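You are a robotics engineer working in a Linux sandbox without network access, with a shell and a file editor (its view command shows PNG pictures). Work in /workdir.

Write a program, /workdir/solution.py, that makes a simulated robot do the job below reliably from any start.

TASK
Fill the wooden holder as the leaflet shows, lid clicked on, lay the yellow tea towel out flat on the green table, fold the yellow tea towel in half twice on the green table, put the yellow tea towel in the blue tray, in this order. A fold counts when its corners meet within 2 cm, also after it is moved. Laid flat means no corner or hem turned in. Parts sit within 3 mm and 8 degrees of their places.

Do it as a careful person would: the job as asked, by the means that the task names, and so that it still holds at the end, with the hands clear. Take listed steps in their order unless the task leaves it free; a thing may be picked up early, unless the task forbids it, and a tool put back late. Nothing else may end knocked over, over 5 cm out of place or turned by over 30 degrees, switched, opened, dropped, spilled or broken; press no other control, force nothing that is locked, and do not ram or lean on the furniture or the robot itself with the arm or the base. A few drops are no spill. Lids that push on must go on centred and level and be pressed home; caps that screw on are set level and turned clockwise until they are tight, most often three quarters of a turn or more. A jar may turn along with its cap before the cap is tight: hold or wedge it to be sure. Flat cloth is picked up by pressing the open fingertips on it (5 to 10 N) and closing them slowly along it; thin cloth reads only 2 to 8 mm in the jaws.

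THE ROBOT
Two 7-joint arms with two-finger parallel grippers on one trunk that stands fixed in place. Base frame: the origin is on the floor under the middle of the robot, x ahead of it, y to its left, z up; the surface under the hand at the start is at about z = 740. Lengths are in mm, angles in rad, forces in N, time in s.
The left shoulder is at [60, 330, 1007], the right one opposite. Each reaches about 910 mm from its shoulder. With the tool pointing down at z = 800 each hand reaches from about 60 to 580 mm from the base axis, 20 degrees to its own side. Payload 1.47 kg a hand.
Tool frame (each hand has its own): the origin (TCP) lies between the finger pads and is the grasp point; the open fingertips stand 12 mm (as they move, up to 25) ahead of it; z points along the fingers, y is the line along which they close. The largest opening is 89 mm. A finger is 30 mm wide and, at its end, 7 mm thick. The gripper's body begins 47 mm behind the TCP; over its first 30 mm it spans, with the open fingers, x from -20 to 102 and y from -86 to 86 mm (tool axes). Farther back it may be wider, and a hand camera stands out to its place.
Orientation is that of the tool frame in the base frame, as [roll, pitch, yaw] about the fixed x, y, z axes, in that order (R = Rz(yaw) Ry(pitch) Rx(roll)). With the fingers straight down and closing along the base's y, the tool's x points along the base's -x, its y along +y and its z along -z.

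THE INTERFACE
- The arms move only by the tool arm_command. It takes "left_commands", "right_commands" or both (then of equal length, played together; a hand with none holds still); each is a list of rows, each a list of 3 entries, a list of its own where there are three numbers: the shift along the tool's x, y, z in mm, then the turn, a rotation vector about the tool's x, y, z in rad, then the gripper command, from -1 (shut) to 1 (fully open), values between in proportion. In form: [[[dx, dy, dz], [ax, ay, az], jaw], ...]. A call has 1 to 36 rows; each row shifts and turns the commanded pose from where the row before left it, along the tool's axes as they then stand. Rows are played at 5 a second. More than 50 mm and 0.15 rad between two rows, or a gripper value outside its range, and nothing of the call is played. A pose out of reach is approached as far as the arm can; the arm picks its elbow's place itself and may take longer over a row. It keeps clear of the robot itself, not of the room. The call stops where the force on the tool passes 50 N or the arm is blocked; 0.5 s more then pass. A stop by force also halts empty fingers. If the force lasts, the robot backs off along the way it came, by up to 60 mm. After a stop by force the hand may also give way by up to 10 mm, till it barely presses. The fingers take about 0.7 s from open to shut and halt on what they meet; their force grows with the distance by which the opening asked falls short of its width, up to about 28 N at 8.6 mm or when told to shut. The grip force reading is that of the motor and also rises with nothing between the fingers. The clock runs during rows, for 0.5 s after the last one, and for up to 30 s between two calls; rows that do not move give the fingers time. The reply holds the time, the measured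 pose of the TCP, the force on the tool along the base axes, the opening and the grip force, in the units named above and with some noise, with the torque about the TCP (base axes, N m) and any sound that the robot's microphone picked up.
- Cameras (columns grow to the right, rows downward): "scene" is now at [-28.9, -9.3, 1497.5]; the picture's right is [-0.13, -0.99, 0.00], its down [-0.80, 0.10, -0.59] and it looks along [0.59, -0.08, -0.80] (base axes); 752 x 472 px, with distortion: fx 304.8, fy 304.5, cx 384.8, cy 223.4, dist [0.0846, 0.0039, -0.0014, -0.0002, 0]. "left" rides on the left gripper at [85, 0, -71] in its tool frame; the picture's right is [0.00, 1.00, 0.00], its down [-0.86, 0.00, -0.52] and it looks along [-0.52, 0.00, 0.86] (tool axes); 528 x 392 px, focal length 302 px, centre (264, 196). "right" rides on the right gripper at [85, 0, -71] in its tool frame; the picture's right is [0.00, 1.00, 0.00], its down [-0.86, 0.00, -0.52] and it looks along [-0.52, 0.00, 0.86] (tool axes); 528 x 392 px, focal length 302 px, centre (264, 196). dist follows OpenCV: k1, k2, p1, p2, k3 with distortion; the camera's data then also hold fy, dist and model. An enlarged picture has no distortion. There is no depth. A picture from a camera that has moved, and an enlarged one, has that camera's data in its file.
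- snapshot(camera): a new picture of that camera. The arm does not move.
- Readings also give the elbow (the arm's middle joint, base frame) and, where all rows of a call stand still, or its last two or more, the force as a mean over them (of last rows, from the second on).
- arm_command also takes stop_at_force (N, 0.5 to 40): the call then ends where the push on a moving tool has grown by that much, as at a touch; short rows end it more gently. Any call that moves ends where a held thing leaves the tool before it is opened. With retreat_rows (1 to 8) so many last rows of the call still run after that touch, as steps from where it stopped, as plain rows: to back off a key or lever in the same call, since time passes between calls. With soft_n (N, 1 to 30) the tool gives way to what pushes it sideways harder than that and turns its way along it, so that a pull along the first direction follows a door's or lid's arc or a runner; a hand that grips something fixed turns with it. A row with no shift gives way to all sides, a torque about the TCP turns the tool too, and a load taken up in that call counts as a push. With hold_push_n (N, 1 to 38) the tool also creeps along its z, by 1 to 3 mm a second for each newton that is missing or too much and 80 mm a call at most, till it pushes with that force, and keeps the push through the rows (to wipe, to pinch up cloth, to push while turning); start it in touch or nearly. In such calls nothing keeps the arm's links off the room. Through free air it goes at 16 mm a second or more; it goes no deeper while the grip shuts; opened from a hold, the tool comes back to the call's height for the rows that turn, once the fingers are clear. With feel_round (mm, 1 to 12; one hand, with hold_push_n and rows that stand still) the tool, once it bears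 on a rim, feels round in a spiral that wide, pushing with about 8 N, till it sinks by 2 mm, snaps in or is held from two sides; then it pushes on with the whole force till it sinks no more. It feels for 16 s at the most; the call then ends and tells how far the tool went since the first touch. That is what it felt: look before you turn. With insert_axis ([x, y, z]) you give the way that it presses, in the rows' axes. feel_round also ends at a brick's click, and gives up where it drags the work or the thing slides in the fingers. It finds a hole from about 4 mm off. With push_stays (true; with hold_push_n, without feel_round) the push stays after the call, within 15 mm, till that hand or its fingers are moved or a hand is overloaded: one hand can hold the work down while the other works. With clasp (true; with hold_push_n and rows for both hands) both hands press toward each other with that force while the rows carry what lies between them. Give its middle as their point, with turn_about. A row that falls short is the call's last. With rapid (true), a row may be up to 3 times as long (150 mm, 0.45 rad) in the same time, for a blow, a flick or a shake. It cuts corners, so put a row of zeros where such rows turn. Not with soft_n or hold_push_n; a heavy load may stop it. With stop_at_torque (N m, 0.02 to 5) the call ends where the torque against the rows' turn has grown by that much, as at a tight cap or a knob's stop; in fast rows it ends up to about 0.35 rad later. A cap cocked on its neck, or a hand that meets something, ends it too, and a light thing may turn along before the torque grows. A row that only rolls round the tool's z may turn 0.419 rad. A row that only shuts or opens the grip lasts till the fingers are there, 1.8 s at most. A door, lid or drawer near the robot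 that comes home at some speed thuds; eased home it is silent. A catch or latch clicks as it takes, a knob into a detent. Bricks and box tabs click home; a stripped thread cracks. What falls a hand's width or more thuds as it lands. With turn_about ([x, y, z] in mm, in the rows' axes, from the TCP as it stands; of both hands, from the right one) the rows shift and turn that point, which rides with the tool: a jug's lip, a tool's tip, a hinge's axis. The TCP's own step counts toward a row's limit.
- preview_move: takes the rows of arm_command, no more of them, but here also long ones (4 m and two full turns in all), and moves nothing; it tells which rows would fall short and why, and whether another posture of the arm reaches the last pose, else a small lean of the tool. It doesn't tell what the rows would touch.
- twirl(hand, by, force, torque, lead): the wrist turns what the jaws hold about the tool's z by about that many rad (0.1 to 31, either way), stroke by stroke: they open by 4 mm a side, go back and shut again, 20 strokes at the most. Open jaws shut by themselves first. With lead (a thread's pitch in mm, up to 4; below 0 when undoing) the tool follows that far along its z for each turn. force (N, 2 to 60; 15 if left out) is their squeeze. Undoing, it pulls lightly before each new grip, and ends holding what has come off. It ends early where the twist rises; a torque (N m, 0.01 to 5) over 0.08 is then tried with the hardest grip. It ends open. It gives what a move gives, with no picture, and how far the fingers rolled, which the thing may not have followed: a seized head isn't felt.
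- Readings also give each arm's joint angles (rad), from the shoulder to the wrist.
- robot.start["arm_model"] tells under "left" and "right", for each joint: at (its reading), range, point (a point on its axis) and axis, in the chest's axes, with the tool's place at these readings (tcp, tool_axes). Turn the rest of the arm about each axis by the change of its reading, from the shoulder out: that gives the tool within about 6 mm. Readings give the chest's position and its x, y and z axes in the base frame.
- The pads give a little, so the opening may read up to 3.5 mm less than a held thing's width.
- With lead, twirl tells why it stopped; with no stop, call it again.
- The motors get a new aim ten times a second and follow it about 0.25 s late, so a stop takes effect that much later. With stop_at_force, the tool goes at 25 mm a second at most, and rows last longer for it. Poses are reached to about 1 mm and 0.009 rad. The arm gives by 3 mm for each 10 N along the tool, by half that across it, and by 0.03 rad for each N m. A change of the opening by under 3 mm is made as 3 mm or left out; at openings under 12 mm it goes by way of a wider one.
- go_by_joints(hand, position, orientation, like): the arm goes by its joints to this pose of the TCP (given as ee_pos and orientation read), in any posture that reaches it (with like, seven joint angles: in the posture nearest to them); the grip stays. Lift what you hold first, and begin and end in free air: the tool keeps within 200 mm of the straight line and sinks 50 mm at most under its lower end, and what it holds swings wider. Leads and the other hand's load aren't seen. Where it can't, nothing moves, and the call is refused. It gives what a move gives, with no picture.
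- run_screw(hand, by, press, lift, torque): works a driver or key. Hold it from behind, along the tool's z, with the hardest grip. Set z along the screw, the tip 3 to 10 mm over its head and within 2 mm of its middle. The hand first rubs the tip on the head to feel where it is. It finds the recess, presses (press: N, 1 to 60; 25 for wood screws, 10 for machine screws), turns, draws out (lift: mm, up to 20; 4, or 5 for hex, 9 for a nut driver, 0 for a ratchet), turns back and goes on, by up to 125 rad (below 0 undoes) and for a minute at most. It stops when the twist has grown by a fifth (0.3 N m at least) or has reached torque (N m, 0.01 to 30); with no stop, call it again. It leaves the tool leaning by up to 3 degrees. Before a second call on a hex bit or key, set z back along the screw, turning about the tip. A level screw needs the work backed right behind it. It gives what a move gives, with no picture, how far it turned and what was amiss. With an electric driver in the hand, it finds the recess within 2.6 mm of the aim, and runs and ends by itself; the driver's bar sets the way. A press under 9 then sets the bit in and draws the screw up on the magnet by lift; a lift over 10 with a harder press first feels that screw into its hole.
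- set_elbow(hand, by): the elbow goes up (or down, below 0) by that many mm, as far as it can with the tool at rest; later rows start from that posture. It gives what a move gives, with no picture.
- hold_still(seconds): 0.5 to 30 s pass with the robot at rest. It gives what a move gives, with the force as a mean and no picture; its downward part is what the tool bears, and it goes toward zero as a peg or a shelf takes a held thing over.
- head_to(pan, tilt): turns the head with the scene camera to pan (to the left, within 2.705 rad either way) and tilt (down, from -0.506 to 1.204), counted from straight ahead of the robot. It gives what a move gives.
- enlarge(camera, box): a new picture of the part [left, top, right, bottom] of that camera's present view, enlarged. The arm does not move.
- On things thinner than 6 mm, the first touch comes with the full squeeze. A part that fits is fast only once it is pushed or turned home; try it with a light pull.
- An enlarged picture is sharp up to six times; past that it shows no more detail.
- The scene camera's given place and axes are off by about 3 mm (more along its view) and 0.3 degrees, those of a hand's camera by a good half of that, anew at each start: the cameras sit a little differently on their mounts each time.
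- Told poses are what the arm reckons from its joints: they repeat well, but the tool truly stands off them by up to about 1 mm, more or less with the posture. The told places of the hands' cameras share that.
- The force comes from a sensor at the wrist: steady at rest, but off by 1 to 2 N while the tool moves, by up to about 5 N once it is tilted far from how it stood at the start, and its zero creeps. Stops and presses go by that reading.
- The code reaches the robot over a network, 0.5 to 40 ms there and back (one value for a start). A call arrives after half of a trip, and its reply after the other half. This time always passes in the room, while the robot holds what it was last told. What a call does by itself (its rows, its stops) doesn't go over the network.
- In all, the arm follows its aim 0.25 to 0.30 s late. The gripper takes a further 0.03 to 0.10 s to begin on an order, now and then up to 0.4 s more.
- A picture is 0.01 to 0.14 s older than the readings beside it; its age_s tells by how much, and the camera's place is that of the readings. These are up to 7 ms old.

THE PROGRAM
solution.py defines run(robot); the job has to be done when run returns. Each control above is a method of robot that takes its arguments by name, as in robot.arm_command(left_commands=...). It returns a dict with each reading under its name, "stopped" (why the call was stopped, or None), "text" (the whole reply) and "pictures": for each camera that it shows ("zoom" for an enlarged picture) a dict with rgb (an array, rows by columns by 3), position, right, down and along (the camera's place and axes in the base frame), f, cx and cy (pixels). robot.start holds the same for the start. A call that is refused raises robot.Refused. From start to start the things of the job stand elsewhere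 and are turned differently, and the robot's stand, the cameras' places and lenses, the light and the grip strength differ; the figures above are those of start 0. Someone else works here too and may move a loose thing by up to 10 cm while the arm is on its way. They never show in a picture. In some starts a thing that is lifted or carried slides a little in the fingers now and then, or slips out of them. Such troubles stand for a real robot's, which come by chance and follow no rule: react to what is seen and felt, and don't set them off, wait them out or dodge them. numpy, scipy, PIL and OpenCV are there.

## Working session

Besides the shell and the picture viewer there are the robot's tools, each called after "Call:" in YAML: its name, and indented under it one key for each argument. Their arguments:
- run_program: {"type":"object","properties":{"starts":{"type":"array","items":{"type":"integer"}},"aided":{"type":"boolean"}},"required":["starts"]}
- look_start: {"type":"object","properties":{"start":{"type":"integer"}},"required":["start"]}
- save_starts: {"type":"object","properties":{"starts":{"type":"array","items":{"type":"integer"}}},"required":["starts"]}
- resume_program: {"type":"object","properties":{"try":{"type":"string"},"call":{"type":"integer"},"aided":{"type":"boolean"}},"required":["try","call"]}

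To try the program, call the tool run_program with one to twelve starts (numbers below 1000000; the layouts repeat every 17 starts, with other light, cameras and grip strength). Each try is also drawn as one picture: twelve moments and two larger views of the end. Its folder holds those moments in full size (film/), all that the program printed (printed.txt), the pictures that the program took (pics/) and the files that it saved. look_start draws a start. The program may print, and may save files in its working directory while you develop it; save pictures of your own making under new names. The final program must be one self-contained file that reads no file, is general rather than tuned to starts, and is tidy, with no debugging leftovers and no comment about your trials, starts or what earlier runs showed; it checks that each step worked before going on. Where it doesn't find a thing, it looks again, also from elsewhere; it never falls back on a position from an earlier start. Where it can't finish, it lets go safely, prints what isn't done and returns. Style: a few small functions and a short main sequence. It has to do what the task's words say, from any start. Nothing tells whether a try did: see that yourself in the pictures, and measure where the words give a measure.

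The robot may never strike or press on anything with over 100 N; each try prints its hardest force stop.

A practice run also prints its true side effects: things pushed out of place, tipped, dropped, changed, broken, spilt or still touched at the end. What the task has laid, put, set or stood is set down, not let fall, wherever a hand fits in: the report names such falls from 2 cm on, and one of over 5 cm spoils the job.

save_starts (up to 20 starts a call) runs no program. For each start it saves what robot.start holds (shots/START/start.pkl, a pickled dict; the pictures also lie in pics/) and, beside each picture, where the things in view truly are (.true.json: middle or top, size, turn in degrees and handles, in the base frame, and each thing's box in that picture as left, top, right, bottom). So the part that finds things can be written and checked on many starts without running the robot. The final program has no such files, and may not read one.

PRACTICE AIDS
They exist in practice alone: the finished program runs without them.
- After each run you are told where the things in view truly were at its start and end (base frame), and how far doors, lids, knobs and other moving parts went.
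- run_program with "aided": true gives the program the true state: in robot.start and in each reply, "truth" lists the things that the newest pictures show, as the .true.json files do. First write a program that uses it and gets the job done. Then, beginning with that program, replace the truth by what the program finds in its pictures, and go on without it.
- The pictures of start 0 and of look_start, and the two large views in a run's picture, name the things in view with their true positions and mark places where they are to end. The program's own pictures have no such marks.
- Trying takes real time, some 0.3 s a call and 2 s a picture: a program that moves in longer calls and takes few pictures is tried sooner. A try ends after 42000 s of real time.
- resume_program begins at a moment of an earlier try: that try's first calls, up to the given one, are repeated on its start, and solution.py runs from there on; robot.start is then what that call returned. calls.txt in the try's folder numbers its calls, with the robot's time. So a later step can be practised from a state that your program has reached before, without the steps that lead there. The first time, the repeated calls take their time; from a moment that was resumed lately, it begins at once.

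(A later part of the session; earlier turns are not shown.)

```bash
cd /workdir/dev; wc -l *.py; cat base.py
```

```text
  196 base.py
   31 dbg.py
   26 e1.py
   34 e2.py
   10 e3.py
   74 explib.py
  103 fit.py
  228 holder.py
   34 kin.py
   29 m1.py
   51 m2.py
   20 m3.py
   36 m4.py
   16 mont.py
   36 off.py
  191 parts.py
 1115 total
from dataclasses import dataclass

import cv2
import numpy as np
from scipy import ndimage
from scipy.optimize import least_squares
from scipy.spatial.transform import Rotation

TABLE = 740.0
SHOULDER = {"left": np.array([60.0, 330.0]), "right": np.array([60.0, -330.0])}
SIDE = {"left": 1, "right": -1}
OTHER = {"left": "right", "right": "left"}
FULL_GAP = 89.0


def finger_reach(gap):
    """How far the fingertips stand ahead of the TCP at this opening."""
    return np.interp(gap, [0, 15, 30, 50, 70, 89], [24.5, 25.2, 24.8, 22.9, 18.6, 12.3])


class Trouble(Exception):
    """A step cannot be finished."""


# ---------------------------------------------------------------- geometry

def unit(v):
    return np.asarray(v, float) / (np.linalg.norm(v) + 1e-9)


def heading(angle):
    return np.array([np.cos(angle), np.sin(angle)])


def angle_of(v):
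    return np.arctan2(v[1], v[0])


def wrap(angle, period=2 * np.pi):
    return (angle + period / 2) % period - period / 2


def turned(points, angle):
    c, s = np.cos(angle), np.sin(angle)
    return np.asarray(points, float) @ np.array([[c, s], [-s, c]])


def at_height(points, z):
    points = np.asarray(points, float)
    return np.concatenate([points, np.broadcast_to(z, points.shape[:-1])[..., None]], -1)


def pose(xy, z, turn, lean=(0, 0)):
    """A hand pose: place, heading of the camera's side, and the fingers' lean from straight down."""
    return np.array([xy[0], xy[1], z, turn, lean[0], lean[1]], float)


def frame(p):
    return (Rotation.from_rotvec([p[5], -p[4], 0]) * Rotation.from_euler("z", p[3])).as_matrix()


def pose_of(place, axes, near_turn):
    lean = -unit(axes[:2, 2]) * np.arccos(np.clip(axes[2, 2], -1, 1))
    turn = angle_of(Rotation.from_rotvec([-lean[1], lean[0], 0]).apply(axes[:, 0]))
    return pose(place, place[2], near_turn + wrap(turn - near_turn), lean)


def tool_axes(p):
    return frame(p) * [1, -1, -1]


def placed(p, points):
    return p[:3] + np.asarray(points, float) @ frame(p).T


def carried(p, old, new):
    """Where pose p comes to be when something fixed to it goes from pose old to pose new."""
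    change = frame(new) @ frame(old).T
    return pose_of(new[:3] + change @ (p - old)[:3], change @ frame(p), p[3] + new[3] - old[3])


def raised(p, by):
    return p + [0, 0, by, 0, 0, 0]


def bearing(hand, xy):
    """The heading at which the wrist is in the middle of its range."""
    return angle_of(np.asarray(xy[:2]) - SHOULDER[hand])


def in_reach(hand, p, spare=15):
    """Whether the wrist is near enough to the shoulder at this pose."""
    fingers = tool_axes(p)[:, 2]
    flange = p[:3] - 247 * fingers - at_height(SHOULDER[hand], 1007)
    along = flange @ fingers
    return np.hypot(along, np.linalg.norm(flange - along * fingers) - 76) < 645 - spare


# ---------------------------------------------------------------- cameras

class View:
    """A picture with its camera."""

    def __init__(self, picture):
        self.rgb = picture["rgb"]
        self.eye = np.array(picture["position"], float)
        axes = np.array([picture["right"], picture["down"], picture["along"]], float)
        self.axes = Rotation.from_matrix(axes).as_matrix()
        self.focal = np.array([picture["f"], picture.get("fy", picture["f"])])
        self.centre = np.array([picture["cx"], picture["cy"]]) - 0.5
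        self.k1 = picture["dist"][0] if "dist" in picture else 0.0

    def pixels(self, points):
        local = (np.asarray(points, float) - self.eye) @ self.axes.T
        flat = local[..., :2] / np.maximum(local[..., 2:], 1.0)
        return self.centre + self.focal * flat * (1 + self.k1 * (flat ** 2).sum(-1, keepdims=True))

    def on_plane(self, pixels, z):
        flat = (np.asarray(pixels, float) - self.centre) / self.focal
        flat = flat / (1 + self.k1 * (flat ** 2).sum(-1, keepdims=True))
        rays = at_height(flat, 1.0) @ self.axes
        return self.eye[:2] + rays[..., :2] * (z - self.eye[2]) / rays[..., 2:]


# ---------------------------------------------------------------- the robot

class Rig:
    """The robot, moved by absolute poses and finger gaps."""

    def __init__(self, robot):
        self.robot = robot
        self.state = robot.start
        self.gap = {hand: FULL_GAP if self.width(hand) > 80 else 0.0 for hand in SIDE}
        self.scene = View(robot.start["pictures"]["scene"])

    def width(self, hand):
        return self.state[hand + "_grip_width"]

    def force(self, hand):
        return np.array(self.state[hand + "_contact_force"])

    def pose(self, hand):
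        place = self.state[hand + "_ee_pos"]
        axes = Rotation.from_euler("xyz", self.state[hand + "_orientation"]).as_matrix()
        wrist = bearing(hand, place) + SIDE[hand] * self.state[hand + "_joint angles"][6]
        return pose_of(place, axes * [1, -1, -1], wrist)

    def play(self, paths, **options):
        """Plays lists of (pose, gap), one entry a row; tells whether the robot stopped early."""
        rows = {}
        for hand, path in paths.items():
            last, rows[hand] = self.pose(hand), []
            for p, gap in path:
                axes = tool_axes(last)
                turn = Rotation.from_matrix(axes.T @ tool_axes(p)).as_rotvec()
                jaw = float(np.clip(2 * gap / FULL_GAP - 1, -1, 1))
                rows[hand].append([((p - last)[:3] @ axes).round(4).tolist(), turn.round(6).tolist(), jaw])
                last = p
        for first in range(0, len(path), 36):
            commands = {hand + "_commands": rows[hand][first:first + 36] for hand in rows}
            self.state = self.robot.arm_command(**commands, **options)
            self.gap.update({hand: paths[hand][first:first + 36][-1][1] for hand in paths})
            if self.state["stopped"]:
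                return True
        return False

    def move(self, goals, gap=None, step=45.0, rest=0, **options):
        """Takes each hand in goals through its pose or list of poses, all hands in step."""
        legs = {hand: np.vstack([self.pose(hand), goal]) for hand, goal in goals.items()}
        paths = {hand: [] for hand in goals}
        for spans in zip(*(np.diff(leg, axis=0) for leg in legs.values())):
            count = max(max(np.linalg.norm(s[:3]) / step, (abs(s[3]) + np.linalg.norm(s[4:])) / 0.14) for s in spans)
            count = max(1, int(np.ceil(count)))
            for (hand, path), span in zip(paths.items(), spans):
                start = path[-1] if path else legs[hand][0]
                path += [start + span * k / count for k in range(1, count + 1)]
        return self.play({hand: [(p, self.gap[hand] if gap is None else gap) for p in path + path[-1:] * rest]
                          for hand, path in paths.items()}, **options)

    def park(self, hand):
        goal = pose((270, 540 * SIDE[hand]), 1020, 0.8 * SIDE[hand])
        self.state = self.robot.go_by_joints(
            hand=hand, position=goal[:3].tolist(), like=[-0.8, -0.6, 0, 2.5, 0, 1.25, 0],
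            orientation=Rotation.from_matrix(tool_axes(goal)).as_euler("xyz").tolist())

    def view(self, camera):
        return View(self.robot.snapshot(camera=camera)["pictures"][camera])

    def close_view(self, camera, whole, points):
        """An enlarged picture that just holds the points; whole is a present view of that camera."""
        pixels = whole.pixels(points).reshape(-1, 2)
        size = np.array(whole.rgb.shape[1::-1])
        half = size / 2 * np.clip((np.ptp(pixels, axis=0) / size).max(), 1 / 6, 1)
        middle = np.clip((pixels.min(0) + pixels.max(0)) / 2, half, size - half)
        box = [int(round(v)) for v in (*(middle - half), *(middle + half))]
        return View(self.robot.enlarge(camera=camera, box=box)["pictures"]["zoom"])
```

```bash
cd /workdir/dev; cat fit.py parts.py
```

```text
# ---------------------------------------------------------------- fitting shapes to pictures

def circle(radius, count=40):
    return radius * heading(np.arange(count) * 2 * np.pi / count).T


def box(length, width):
    return np.array([[1, 1], [-1, 1], [-1, -1], [1, -1]]) * [length / 2, width / 2]


def prism(outline, low, high):
    return np.vstack([at_height(outline, low), at_height(outline, high)])


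def along_sides(corners, spacing):
    """Points along a closed polygon, and the direction of the side at each."""
    points, ways = [], []
    for a, b in zip(corners, np.roll(corners, -1, axis=0)):
        count = max(1, int(np.linalg.norm(b - a) / spacing))
        points += [a + (b - a) * (k + 0.5) / count for k in range(count)]
        ways += [unit(b - a)] * count
    return np.array(points), np.array(ways)


def covered(view, points, solids, margin):
    """Which points lie, in the picture, within margin pixels of one of the convex solids."""
    hulls = [cv2.convexHull(view.pixels(solid).astype(np.float32)) for solid in solids]
    return np.array([any(cv2.pointPolygonTest(hull, (float(u), float(v)), True) > -margin for hull in hulls)
                     for u, v in view.pixels(points)], bool)


def silhouette(view, p, solids):
    """Points and directions along the outline of convex solids at pose p, in their own frame."""
    points, ways = [], []
    for k, solid in enumerate(solids):
        order = cv2.convexHull(view.pixels(placed(p, solid)).astype(np.float32), clockwise=True, returnPoints=False)
        on, way = along_sides(solid[order[:, 0]], 1.5)
        free = ~covered(view, placed(p, on), [placed(p, other) for other in solids[:k] + solids[k + 1:]], 3)
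        points.append(on[free])
        ways.append(way[free])
    return np.vstack(points), np.vstack(ways)


def sample(image, pixels):
    """The image at the pixels; NaN outside of it."""
    pixels = np.asarray(pixels, np.float32)
    flat = pixels.reshape(-1, pixels.shape[-2], 2)
    values = cv2.remap(np.float32(image), flat[..., 0], flat[..., 1], cv2.INTER_LINEAR, borderValue=(np.nan,) * 4)
    return values.reshape(pixels.shape[:-1] + image.shape[2:])


def find_edges(view, image, points, ways, reach):
    """Near each point, the pixel where the image drops most from the left of the way to its right."""
    pixels = view.pixels(points)
    tangent = view.pixels(points + ways * 0.1) - pixels
    normal = tangent[:, ::-1] * [-1, 1] / (np.linalg.norm(tangent, axis=1, keepdims=True) + 1e-9)
    span = reach * view.focal[0] / np.linalg.norm(points.mean(0) - view.eye) + 1.5
    offsets = np.arange(-span - 1, span + 1.01, 0.25)
    profile = sample(image, pixels[:, None] + offsets[:, None] * normal[:, None])
    drop = np.nan_to_num(profile[:, :-8] - profile[:, 8:])
    best = (drop * (1 - 0.4 * (offsets[4:-4] / span) ** 2)).argmax(1)
    around = np.clip(best[:, None] + np.arange(-6, 7), 0, drop.shape[1] - 1)
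    peak = np.take_along_axis(drop, around, 1)
    weight = np.maximum(peak - 0.6 * peak[:, 6:7], 0) + 1e-9
    shift = (weight * offsets[4:-4][around]).sum(1) / weight.sum(1)
    return pixels + shift[:, None] * normal, normal, peak[:, 6], np.isfinite(profile).all(1)


def fit_pose(view, edges, guess, leeway, blinds=(), reaches=(5, 3, 1.5, 0.8)):
    """Shifts a model till its edges lie on the picture's; gives its pose and the share of edges that agree.

    edges(p) lists (image, points, directions); leeway is how far each of the six numbers may be off.
    """
    p, free = guess.copy(), np.array(leeway) > 0
    scale = view.focal[0] / np.linalg.norm(guess[:3] - view.eye)
    for reach in reaches:
        found = []
        for image, points, ways in edges(p):
            pixels, normals, strength, inside = find_edges(view, image, placed(p, points), ways @ frame(p).T, reach)
            seen = inside & ~covered(view, placed(p, points), blinds, 0)
            found.append(np.column_stack([points, pixels, normals, strength])[seen])
        found = np.vstack(found)
        clear = found[found[:, 7] > 4]
        if len(clear) < 12:
            return guess, 0.0

        def misses(values):
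            p[free] = values
            return ((view.pixels(placed(p, clear[:, :3])) - clear[:, 3:5]) * clear[:, 5:7]).sum(1) / scale

        def cost(values):
            soft = misses(values) / (0.2 * reach)
            soft = np.sign(soft) * np.sqrt(np.log1p(soft ** 2))
            return np.concatenate([soft, (values - guess[free]) / np.array(leeway)[free]])

        off = misses(least_squares(cost, p[free], x_scale=np.array(leeway)[free], max_nfev=15).x)
    return p, (abs(off) < 0.2 + 0.4 / scale).sum() / len(found)


def channel(view, weights):
    return cv2.GaussianBlur(view.rgb.astype(np.float32) @ np.float32(weights), (0, 0), 0.8)


# ---------------------------------------------------------------- maps of the table

def colours(view):
    """Masks of the picture by kind of colour."""
    logs = np.log(cv2.GaussianBlur(view.rgb.astype(np.float32), (0, 0), 0.7) + 6)
    red, blue = logs[..., 0] - logs[..., 1], logs[..., 2] - logs[..., 1]
    return {"green": (red < -0.1) & (blue < 0.05), "red": red > 0.55, "blue": (red < -0.15) & (blue > 0.15),
            "warm": (red > 0) & (red < 0.5) & (blue < -0.22), "reddish": red > 0.05}


class Map:
    """A grid over the table: rows run along x, columns along y."""

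    def __init__(self, low, high, cell):
        self.low, self.cell = np.array(low, float), cell
        self.shape = tuple(np.ceil((np.array(high) - self.low) / cell).astype(int))
        self.xy = self.low + cell * np.indices(self.shape).transpose(1, 2, 0)

    def layer(self, view, image, z):
        """The image laid onto the level z; 0 where the picture does not reach."""
        return np.nan_to_num(sample(image, view.pixels(at_height(self.xy, z))))

    def value(self, layer, points):
        cells = (np.asarray(points) - self.low) / self.cell
        return ndimage.map_coordinates(np.float32(layer), np.moveaxis(cells, -1, 0), order=1, mode="nearest")

    def filled(self, outline):
        cells = (cv2.convexHull(np.float32(outline))[:, 0] - self.low) / self.cell
        return cv2.fillConvexPoly(np.zeros(self.shape, np.uint8), np.int32(cells[:, ::-1].round()), 1) > 0

    def mean_in(self, layer, inside, radius):
        """At each cell, the mean of the layer over the offsets for which inside(offsets) holds."""
        n = int(radius / self.cell) + 1
        kernel = np.float32(inside(self.cell * (np.indices((2 * n + 1,) * 2).transpose(1, 2, 0) - n)))
        return cv2.filter2D(layer, -1, kernel / kernel.sum(), borderType=cv2.BORDER_CONSTANT)

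    def ring_mean(self, layer, inner, outer):
        return self.mean_in(layer, lambda d: (np.hypot(*d.T).T >= inner) & (np.hypot(*d.T).T <= outer), outer)

    def peaks(self, score, least, apart):
        """Places of the local maxima, best first."""
        places, score = [], score.copy()
        while score.max() > least:
            places.append(self.xy[np.unravel_index(score.argmax(), self.shape)])
            score[np.linalg.norm(self.xy - places[-1], axis=-1) < apart] = least
        return places


def largest_patch(mask):
    labels, count = ndimage.label(mask)
    return labels == 1 + np.bincount(labels.ravel(), minlength=2)[1:].argmax() if count else mask


def find_table(view):
    """The lowest and the highest corner of the green table top."""
    grid = Map((150, -950), (1350, 850), 3)
    green = largest_patch(ndimage.binary_opening(grid.layer(view, colours(view)["green"], TABLE) > 0.5, iterations=3))
    top = grid.xy[green]
    if len(top) < 20000:
        return None
    fronts = grid.xy[green.argmax(0), 0, 0][green.any(0)]
    near = top[top[:, 0] < np.median(fronts) + 250]
    apron = TABLE_THICKNESS * (np.median(fronts) - view.eye[0]) / (view.eye[2] - TABLE + TABLE_THICKNESS)
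    return (np.array([np.percentile(fronts, 30) + apron, np.percentile(near[:, 1], 0.3)]),
            np.array([np.percentile(top[:, 0], 99.5), np.percentile(near[:, 1], 99.7)]))


# ---------------------------------------------------------------- the holder and its parts

@dataclass(frozen=True, eq=False)
class Part:
    name: str
    kind: str
    width: float    # where it is gripped
    height: float
    tips: float     # how far above its underside the fingertips hold it
    seat: tuple     # its underside's place in the holder's frame
    depth: float    # how far it sinks into or over its seat
    foot: np.ndarray = None
    sides: int = 0  # turns that look alike; 0 if it is round


TABLE_THICKNESS = 35.0
HOLDER = (240.0, 100.0, 18.0)
RINGS = [Part(name + " ring", "ring", 58 - 9 * k, 16, 9 if k else 5, (-78, 0, 18 + 10 * k), 10)
         for k, name in enumerate(["large", "medium", "small", "tiny"])]
STAMPS = [Part(name + " stamp", "stamp", 14, 50, 27, seat, 8, foot, sides) for name, seat, foot, sides in [
    ("round", (-18, -25, 10), circle(12), 0), ("square", (-18, 25, 10), box(22, 22), 4),
    ("triangular", (34, -27, 10), turned(circle(17, 3), np.pi / 2), 3), ("oblong", (34, 25, 10), box(32, 16), 2)]]
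POT = Part("dye pot", "pot", 40, 30, 12, (87, 0, 10), 8, circle(20))
LID = Part("lid", "lid", 40, 13, 3, (87, 0, 34), 6)


def solids_of(part):
    if part.kind == "stamp":
        return [prism(part.foot, 0, 12.6), np.vstack([prism(circle(7), 12.6, 48), at_height(circle(5), 50)])]
    if part.kind == "pot":
        return [prism(circle(20), 0, 23.3), prism(circle(16), 23.3, 30)]
    return [np.vstack([prism(circle(part.width / 2), 0, part.height - 1),
                       at_height(circle(part.width / 2 - (part.kind == "lid")), part.height)])]


def rim(outline, z):
    return along_sides(at_height(outline, z), 2)


def part_edges(view, part):
    """The edges that fit_pose lays on a picture of this part."""
    if part.kind == "ring":
        bright, radius = channel(view, [0, 0, 1]), part.width / 2
        return lambda p: [(bright, *rim(circle(radius), 16)), (bright, *rim(circle(radius - 1.6)[::-1], 16))]
    if part.kind == "pot":
        red, bright = channel(view, [1, -1, 0]), channel(view, [0, 0, 1])
        return lambda p: [(red, *rim(circle(13.5), 30)), (bright, *silhouette(view, p, solids_of(part)))]
    tint = channel(view, [0, -1, 1] if part.kind == "lid" else [1, -1.6, 0])
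    return lambda p: [(tint, *silhouette(view, p, solids_of(part)))]


def holder_edges(view, filled):
    """The edges of the board and of the holes that are still empty."""
    bright = channel(view, [1, 0, 0])
    points, ways = rim(box(*HOLDER[:2]), HOLDER[2])
    straight = (abs(points[:, :2]) < np.array(HOLDER[:2]) / 2 - 10).any(1)
    edges = [(bright, points[straight], ways[straight])]
    for part in STAMPS + [POT]:
        if part not in filled:
            points, ways = rim(part.foot[::-1] + part.seat[:2], HOLDER[2])
            edges.append((bright, points + 0.6 * np.cross([0, 0, 1], ways), ways))
    return lambda p: edges


def spot_parts(view, grid, part):
    """Places on the table where the picture suggests a part of this kind, best first."""
    colour = colours(view)
    if part.kind == "stamp":
        stem = np.mean([grid.layer(view, colour["red"], TABLE + z) for z in range(3, 50, 5)], axis=0)
        above = grid.layer(view, colour["red"], TABLE + 50)
        return grid.peaks(grid.ring_mean(stem, 0, 6) - 0.3 * grid.ring_mean(above, 9, 12), 0.68, 20)
    z, radius = TABLE + part.height, part.width / 2
    if part.kind == "ring":
        bright = grid.layer(view, view.rgb.min(2), z)
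        ridge = np.clip(ndimage.white_tophat(bright, 5) / 20, 0, 1)
        score = grid.ring_mean(ridge, radius - 2, radius + 0.3) - grid.ring_mean(ridge, radius - 7, radius - 4)
        return grid.peaks(score * grid.ring_mean(grid.layer(view, colour["green"], z), 0, radius - 4), 0.3, 20)
    if part.kind == "pot":
        pale = view.rgb.min(2) > 1.25 * np.median(view.rgb.min(2)[colour["green"]])
        red, pale = grid.layer(view, colour["red"], z), grid.layer(view, pale, z)
        return grid.peaks(grid.ring_mean(red, 0, 12) * grid.ring_mean(pale, 14.5, 17), 0.45, 20)
    blue, green = grid.layer(view, colour["blue"], z), grid.layer(view, colour["green"], z)
    return grid.peaks(grid.ring_mean(blue, 0, 18) * grid.ring_mean(green, 26, 32), 0.35, 30)


def fit_loose(view, part, xy):
    """Pose of the part if it stands near xy, and how well the picture agrees."""
    guess = pose(xy, TABLE, 0)
    if part.kind == "stamp":
        tint, red = channel(view, [1, -1.6, 0]), colours(view)["reddish"]
        knob = [np.vstack([prism(circle(7), 30, 48), at_height(circle(5), 50)])]
        guess = fit_pose(view, lambda p: [(tint, *silhouette(view, p, knob))], guess, [3, 3, 0, 0, 0, 0])[0]

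        def overlap(p):
            mask = np.zeros(red.shape, np.uint8)
            cv2.fillConvexPoly(mask, cv2.convexHull(np.int32(view.pixels(placed(p, solids_of(part)[0])))), 1)
            return red[mask > 0].sum()

        turns = np.arange(0, 2 * np.pi / part.sides, 0.1) if part.sides else [0]
        guess = max((pose(guess, TABLE, turn) for turn in turns), key=overlap)
    return fit_pose(view, part_edges(view, part), guess, [3, 3, 1.5, 0.2 * bool(part.sides), 0, 0])


def spot_holder(view, grid, filled):
    """The holder's pose from a picture that shows all of it, or None."""
    colour = colours(view)
    warm, green = (grid.layer(view, colour[name], TABLE + 14) for name in ("warm", "green"))
    turns = np.radians(np.arange(0, 180, 5))

    def beyond(offsets, turn):
        return (abs(turned(offsets, -turn)) - np.array(HOLDER[:2]) / 2).max(-1)

    scores = np.array([grid.mean_in(warm, lambda d: beyond(d, turn) < 0, 135)
                       + grid.mean_in(green - warm, lambda d: abs(beyond(d, turn) - 10) < 6, 155) for turn in turns])
    for xy in grid.peaks(scores.max(0), 0.9, 60)[:3]:
        turn = turns[np.argmax([grid.value(score, [xy])[0] for score in scores])]
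        fits = [fit_pose(view, holder_edges(view, filled), pose(xy, TABLE, turn + flip), [5, 5, 0, 0.1, 0, 0],
                         reaches=(8, 5, 3, 1.5)) for flip in (0, np.pi)]
        p, share = max(fits, key=lambda fit: fit[1])
        if share > 0.45:
            return p
    return None
```

```bash
cd /workdir/dev; cat holder.py dbg.py e3.py off.py mont.py
```

```text
# ---------------------------------------------------------------- filling the holder

HAND = "left"
CLEAR = TABLE + 80  # a carried part's underside passes over everything at this height


def finger_blinds(rig):
    """Solids that hold the two fingers."""
    hand, gap = rig.pose(HAND), rig.width(HAND)
    finger = prism(box(37, 22), -finger_reach(gap) - 2, 40)
    return [placed(hand, finger + [0, side * (gap / 2 + 9), 0]) for side in (-1, 1)]


def grasp_pose(part, at, turn, pitch):
    """The hand's pose when it holds the part that stands at `at`."""
    tips = pose(at, at[2] + part.tips + 15 * np.sin(pitch) * (part.tips < 10), turn, pitch * heading(turn))
    return pose_of(placed(tips, [0, 0, finger_reach(part.width)]), frame(tips), turn)


def look_pose(xy, z, turn):
    """A pose in reach, with the fingers as near to upright as may be."""
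    turn = bearing(HAND, xy) + wrap(turn - bearing(HAND, xy))
    poses = [pose(xy, z, turn, lean * heading(bearing(HAND, xy))) for lean in np.arange(0, 0.7, 0.05)]
    return next((p for p in poses if in_reach(HAND, p)), poses[-1])


class Filling:
    """Puts the parts into the holder, with the left hand."""

    def __init__(self, rig, table):
        self.rig, self.table = rig, table
        self.filled, self.spots, self.holder = [], {}, None

    def overviews(self):
        """Views of the parts' side of the table: the head's first, then the hand's from several places."""
        rig, (low, high) = self.rig, self.table
        self.rise()
        rig.park(HAND)
        area = np.array([[low[0], high[1]], [low[0], high[1] - 700], [low[0] + 480, high[1] - 350]])
        yield rig.close_view("scene", rig.view("scene"), at_height(area, TABLE))
        for ahead, across in [(120, 170), (330, 170), (330, 430), (120, 430), (120, 700)]:
            xy = np.array([min(low[0] + ahead, 650), high[1] - across])
            rig.move({HAND: look_pose(xy, TABLE + 260, bearing(HAND, xy))}, gap=FULL_GAP, rest=1)
            yield rig.view(HAND)

    def rise(self, z=TABLE + 130):
        now = self.rig.pose(HAND)
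        if now[2] < z - 5:
            self.rig.move({HAND: look_pose(now, z, now[3])})

    def seat(self, part):
        return pose_of(placed(self.holder, part.seat), frame(self.holder), self.holder[3])

    def is_loose(self, xy):
        inside = (abs(turned(xy - self.holder[:2], -self.holder[3])) < np.array(HOLDER[:2]) / 2).all()
        return not inside and (xy > self.table[0] - 25).all() and (xy < self.table[1] + 25).all()

    def survey(self, view):
        """Notes where the view shows the holder and the parts that are still to go in."""
        holder = spot_holder(view, Map(*self.table, 4), self.filled)
        if holder is not None:
            self.holder = holder
        if self.holder is not None:
            grid = Map(self.table[0] + [-25, 350], self.table[1] + [-100, 25], 1.25)
            for part in RINGS + [STAMPS[0], POT, LID]:
                if part.kind == "stamp" or part not in self.filled:
                    self.spots[self.key(part)] = [xy for xy in spot_parts(view, grid, part) if self.is_loose(xy)][:6]

    @staticmethod
    def key(part):
        return part.kind if part.kind == "stamp" else part.name

    def inspect(self, xy, parts):
        """Looks at a place from above; gives (part, pose, view) if one of the parts stands there or near."""
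        rig = self.rig
        for _ in range(2):
            self.rise()
            rig.move({HAND: look_pose(xy, TABLE + 130, bearing(HAND, xy))}, gap=FULL_GAP, rest=1)
            view = rig.view(HAND)
            near = [spot for spot in spot_parts(view, Map(xy - 140, xy + 140, 1.25), parts[0]) if self.is_loose(spot)]
            if not near:
                return None
            last, xy = xy, min(near, key=lambda spot: np.linalg.norm(spot - xy))
            if np.linalg.norm(xy - last) < 30:
                break
        close = rig.close_view(HAND, view, prism(box(75, 75) + xy, TABLE, TABLE + 50))
        p, share, part = max(((*fit_loose(close, part, xy), part) for part in parts), key=lambda fit: fit[1])
        note("inspect", part.name, p, share)
        return (part, pose(p, TABLE, p[3]), view) if share > (0.75 if part.kind == "stamp" else 0.45) else None

    def find(self, parts):
        views = self.overviews()
        while True:
            spots = self.spots.get(self.key(parts[0]), [])
            while spots:
                if found := self.inspect(spots.pop(0), parts):
                    return found
            view = next(views, None)
            if view is None:
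                raise Trouble(f"the {parts[0].name} is nowhere to be seen")
            self.survey(view)

    def choose_grasp(self, part, at, view):
        """The hand's pose on the part: with room for the fingers, and in reach here and over the seat."""
        grid = Map(at[:2] - 90, at[:2] + 90, 1.5)
        taken = (grid.layer(view, ~colours(view)["green"], TABLE + 15) > 0.5) & (grid.xy > self.table[0] + 15).all(-1)
        taken &= grid.xy[..., 1] < self.table[1][1] - 15
        for solid in solids_of(part):
            own = view.on_plane(view.pixels(placed(at, solid)), TABLE + 15)
            taken &= ~ndimage.binary_dilation(grid.filled(own), iterations=3)
        taken[0, 0] = True
        room = ndimage.distance_transform_edt(~ndimage.binary_opening(taken, np.ones((1, 1)))) * grid.cell
        fingers = np.array([[x, side * (part.width / 2 + y)] for x in range(-16, 17, 4) for y in (5, 12, 19)
                            for side in (-1, 1)])
        choices = []
        for twist in np.arange(-2.0, 2.01, 0.1):
            turn = bearing(HAND, at) + twist
            for pitch in np.arange(0, 0.4, 0.04):
                grasp = grasp_pose(part, at, turn, pitch)
                over = carried(grasp, at, self.goal(part, at, grasp))
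                if in_reach(HAND, raised(grasp, 70)) and in_reach(HAND, raised(over, 70)):
                    free = min(grid.value(room, turned(fingers, turn) + at[:2]).min(), 10)
                    choices.append((abs(twist) + abs(over[3] - bearing(HAND, over)) + 12 * pitch - free, grasp))
                    break
        if not choices:
            raise Trouble(f"the {part.name} is out of reach")
        return min(choices, key=lambda choice: choice[0])[1]

    def goal(self, part, held, hand):
        """The pose on its seat that the held part gets to with the wrist least turned."""
        seat = self.seat(part)
        turn = held[3] + bearing(HAND, seat) - hand[3]
        if part.sides:
            turn += wrap(seat[3] - turn, 2 * np.pi / part.sides)
        return pose_of(seat[:3], frame(pose(seat, 0, turn, seat[4:])), turn)

    def holds(self, part):
        return abs(self.rig.width(HAND) - part.width + 1.5) < 4

    def pick(self, part, at, view):
        """Grips and lifts the part; gives its pose in the hand, or None."""
        rig, grasp = self.rig, self.choose_grasp(part, at, view)
        above = raised(grasp, part.height - part.tips + 12)
        rig.move({HAND: [raised(grasp, 70), above]}, gap=part.width + 18, step=30, rest=2)
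        view = rig.view(HAND)
        seen, share = fit_pose(view, part_edges(view, part), at, [3, 3, 0, 0.1 * bool(part.sides), 0, 0], finger_blinds(rig))
        note("pregrasp", seen - at, share, grasp)
        if share < 0.35 or np.linalg.norm(seen[:2] - at[:2]) > 5:
            return None
        grasp[:2] += seen[:2] - at[:2]
        if rig.move({HAND: grasp}, step=5, stop_at_force=6):
            return None
        rig.move({HAND: grasp}, gap=part.width + 4, rest=1)
        rig.move({HAND: grasp}, gap=part.width - 10, rest=2)
        grasp = rig.pose(HAND)
        note("gripped", rig.width(HAND), rig.force(HAND))
        if not self.holds(part):
            rig.move({HAND: grasp}, gap=part.width + 18, rest=2)
            return None
        rig.move({HAND: [raised(grasp, 8), raised(grasp, CLEAR - TABLE)]}, step=20)
        seen[:2] -= (seen[:2] - grasp[:2]) @ heading(grasp[3] + np.pi / 2) * heading(grasp[3] + np.pi / 2)
        return carried(seen, grasp, rig.pose(HAND))

    def carry(self, held, to, **options):
        """Moves the held part to a pose; gives the pose that it has then."""
        hand = self.rig.pose(HAND)
        self.rig.move({HAND: carried(hand, held, to)}, **options)
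        return carried(held, hand, self.rig.pose(HAND))

    def compare(self, part, held):
        """Fits the held part and the holder in one picture; gives the part's pose, or None without the holder."""
        rig = self.rig
        view, blinds = rig.view(HAND), finger_blinds(rig)
        close = rig.close_view(HAND, view, placed(held, prism(circle(max(part.width, 36) / 2 + 6), 0, part.height)))
        seen, share = fit_pose(close, part_edges(close, part), held, [2, 2, 2, 0.1 * bool(part.sides), 0.03, 0.03], blinds)
        blinds += [placed(seen, solid * [1.15, 1.15, 1]) for solid in solids_of(part)]
        blinds += [placed(self.seat(done), solid * [1.1, 1.1, 1]) for done in self.filled for solid in solids_of(done)]
        holder, agree = fit_pose(view, holder_edges(view, self.filled), self.holder, [5, 5, 2, 0.1, 0, 0], blinds,
                                 reaches=(9, 5, 3, 1.5, 0.8))
        note("compare part", np.r_[(seen - held)[:3] @ frame(rig.pose(HAND)), np.degrees((seen - held)[3:])], round(share, 2),
             "holder", np.r_[(holder - self.holder)[:3], np.degrees((holder - self.holder)[3])], round(agree, 2))
        keep("compare", view, close=vars(close), held=held, seen=seen, holder=holder, guess=self.holder, blinds=blinds,
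             part=part.name, hand=rig.pose(HAND), width=rig.width(HAND), filled=[p.name for p in self.filled])
        if agree < 0.45:
            return None
        self.holder = holder
        return seen if share > 0.3 else held

    def insert(self, part, held):
        rig = self.rig
        for lift in (None, part.depth + 6):
            goal = self.goal(part, held, rig.pose(HAND))
            held = self.carry(held, raised(goal, lift or CLEAR - goal[2]), step=30, rest=2)
            if not self.holds(part):
                return False
            held = self.compare(part, held)
            if held is None:
                raise Trouble("lost the holder")
            goal = self.goal(part, held, rig.pose(HAND))
            held = self.carry(held, raised(goal, held[2] - goal[2]), rest=1)
            note("aligned", held - goal)
        held = self.carry(held, raised(goal, -3), step=1.5, stop_at_force=5)
        note("down", held - goal, rig.force(HAND), rig.state["text"][-300:].split("head pan")[-1])
        rig.move({HAND: rig.pose(HAND)}, gap=part.width + 10, rest=2)
        self.rise()
        if part is LID:
            top = raised(goal, part.height + finger_reach(0))
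            rig.move({HAND: look_pose(top, top[2] + 14, bearing(HAND, top))}, gap=0, rest=2)
            rig.move({HAND: raised(rig.pose(HAND), -25)}, step=1.5, stop_at_force=5)
            note("touch", rig.pose(HAND) - top)
            rig.move({HAND: rig.pose(HAND)}, rest=10, hold_push_n=36)
            note("pressed", rig.pose(HAND) - top, rig.force(HAND), rig.state["text"][-300:].split("head pan")[-1])
            self.rise()
        return True

    def fill(self):
        for parts in [[ring] for ring in RINGS] + [STAMPS] * 4 + [[POT], [LID]]:
            for _ in range(5):
                part, at, view = self.find([part for part in parts if part not in self.filled])
                held = self.pick(part, at, view)
                if held is not None and self.insert(part, held):
                    self.filled.append(part)
                    break
                self.spots[self.key(part)].insert(0, at[:2])
            else:
                raise Trouble(f"the {part.name} is not in the holder")

# ---- development helpers
import pickle, time, os
np.set_printoptions(precision=2, suppress=True, linewidth=200)
TAP = None; LOG = []
class Tap:
    """Wraps the robot: keeps the truth."""
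    def __init__(s, robot):
        global TAP
        TAP = s
        s._r = robot; s.start = robot.start; s.Refused = robot.Refused; s.truth = {}; s.n = 0; s.last = None; s.t0 = time.time(); s.t = 0
        s._note(robot.start)
    def _note(s, r):
        for t in r.get('truth') or []: s.truth[t['name']] = t
        s.last = r; s.t = r.get('time', s.t)
        return r
    def __getattr__(s, name):
        def f(**kw):
            r = getattr(s._r, name)(**kw); s.n += 1
            if 'sound' in r.get('text', '') or 'heard' in r.get('text', ''): note('SOUND', [l for l in r['text'].split('\n') if 'sound' in l or 'heard' in l])
            return s._note(r)
        return f
def note(*a):
    with open('notes.txt', 'a') as f:
        print(f'[{TAP.n} {TAP.t:.0f}s]', *[round(float(x), 2) if isinstance(x, (float, np.floating)) else x for x in a], file=f)
def keep(tag, v, **kw):
    with open('log.pkl', 'ab') as f:
        pickle.dump(dict(tag=tag, n=TAP.n, **(vars(v) if v is not None else {}), **kw), f)
def show(g, tag, h):
    r = g.state
    note(f"{tag} {h[0]} {np.round(g.pose(h)[:3],1).tolist()} {np.round(g.pose(h)[3:],2).tolist()} F={r[h+'_contact_force']} w={r[h+'_grip_width']} {'STOP '+r['stopped'][:70] if r['stopped'] else ''}")
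def run(robot):
    robot = Tap(robot); rig = Rig(robot)
    rig.park('left'); rig.park('right')
    table = find_table(rig.view('scene'))
    f = Filling(rig, table)
    f.fill()
    rig.park('left')
    sc = rig.view('scene')
    rig.close_view('scene', sc, placed(f.holder, prism(box(260, 120), 0, 60)))
    print('real', time.time()-robot.t0)
import pickle, sys, glob, os, time
sys.path.insert(0,'/workdir/dev')
from mont import mont
for _f in ('base','fit','parts','holder','cloth','towel'):
    if os.path.exists(f'/workdir/dev/{_f}.py'): exec(compile(open(f'/workdir/dev/{_f}.py').read(),_f+'.py','exec'))
def mkview(d):
    v=View.__new__(View)
    for k in ('rgb','eye','axes','focal','centre','k1'): setattr(v,k,d[k])
    return v
def load(run):
    return pickle.load(open(f'/workdir/runs/{run}/log.pkl','rb'))
def picview(path):
    import json
    d=json.load(open(path[:-4]+'.json')); d['rgb']=cv2.imread(path)[...,::-1].copy()
    return View(d)
def bgr(im): return np.ascontiguousarray(im[...,::-1])
def rectify(v,c,half,z,res,yaw=0):
    hx,hy=(half,half) if np.isscalar(half) else half
    xs=np.arange(-hx,hx,res)+res/2; ys=np.arange(-hy,hy,res)+res/2
    G=np.stack(np.meshgrid(xs,-ys),-1)
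    P=at_height(turned(G,yaw)+np.array(c[:2]),z)
    px=v.pixels(P).astype(np.float32)
    return cv2.remap(v.rgb,px[...,0],px[...,1],cv2.INTER_CUBIC)
def dots(im,px,col=(0,255,255),k=1):
    for u,v in np.reshape(px,(-1,2)):
        if abs(u)<5000 and abs(v)<5000: cv2.circle(im,(int(round(((u+.5)*k-.5)*16)),int(round(((v+.5)*k-.5)*16))),12,col,-1,cv2.LINE_AA,4)
    return im
np.set_printoptions(precision=2,suppress=True,linewidth=170)
def loadlog(run):
    out=[]
    with open(f'/workdir/runs/{run}/log.pkl','rb') as f:
        while True:
            try: out.append(pickle.load(f))
            except EOFError: return out
def note(*a): print(*[round(float(x), 2) if isinstance(x, (float, np.floating)) else x for x in a])
def keep(*a,**k): pass
import sys, cv2, numpy as np, glob
def mont(files, out, cols=3, w=528):
    ims=[]
    for f in files:
        im=cv2.imread(f) if isinstance(f,str) else f
        im=cv2.resize(im,(w,int(im.shape[0]*w/im.shape[1])),interpolation=cv2.INTER_AREA)
        if isinstance(f,str): cv2.putText(im,f.split('/')[-1][:-4],(5,18),0,0.55,(0,0,255),2)
        ims.append(im)
    rows=[]
    for i in range(0,len(ims),cols):
        r=ims[i:i+cols]; H=max(x.shape[0] for x in r)
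        r=[np.pad(x,((0,H-x.shape[0]),(0,0),(0,0))) for x in r]+[np.zeros((H,w,3),np.uint8)]*(cols-len(r))
        rows.append(np.hstack(r))
    cv2.imwrite(out,np.vstack(rows))
if __name__=='__main__':
    mont(sys.argv[3:], '/workdir/view/m.png', int(sys.argv[1]), int(sys.argv[2]))
```

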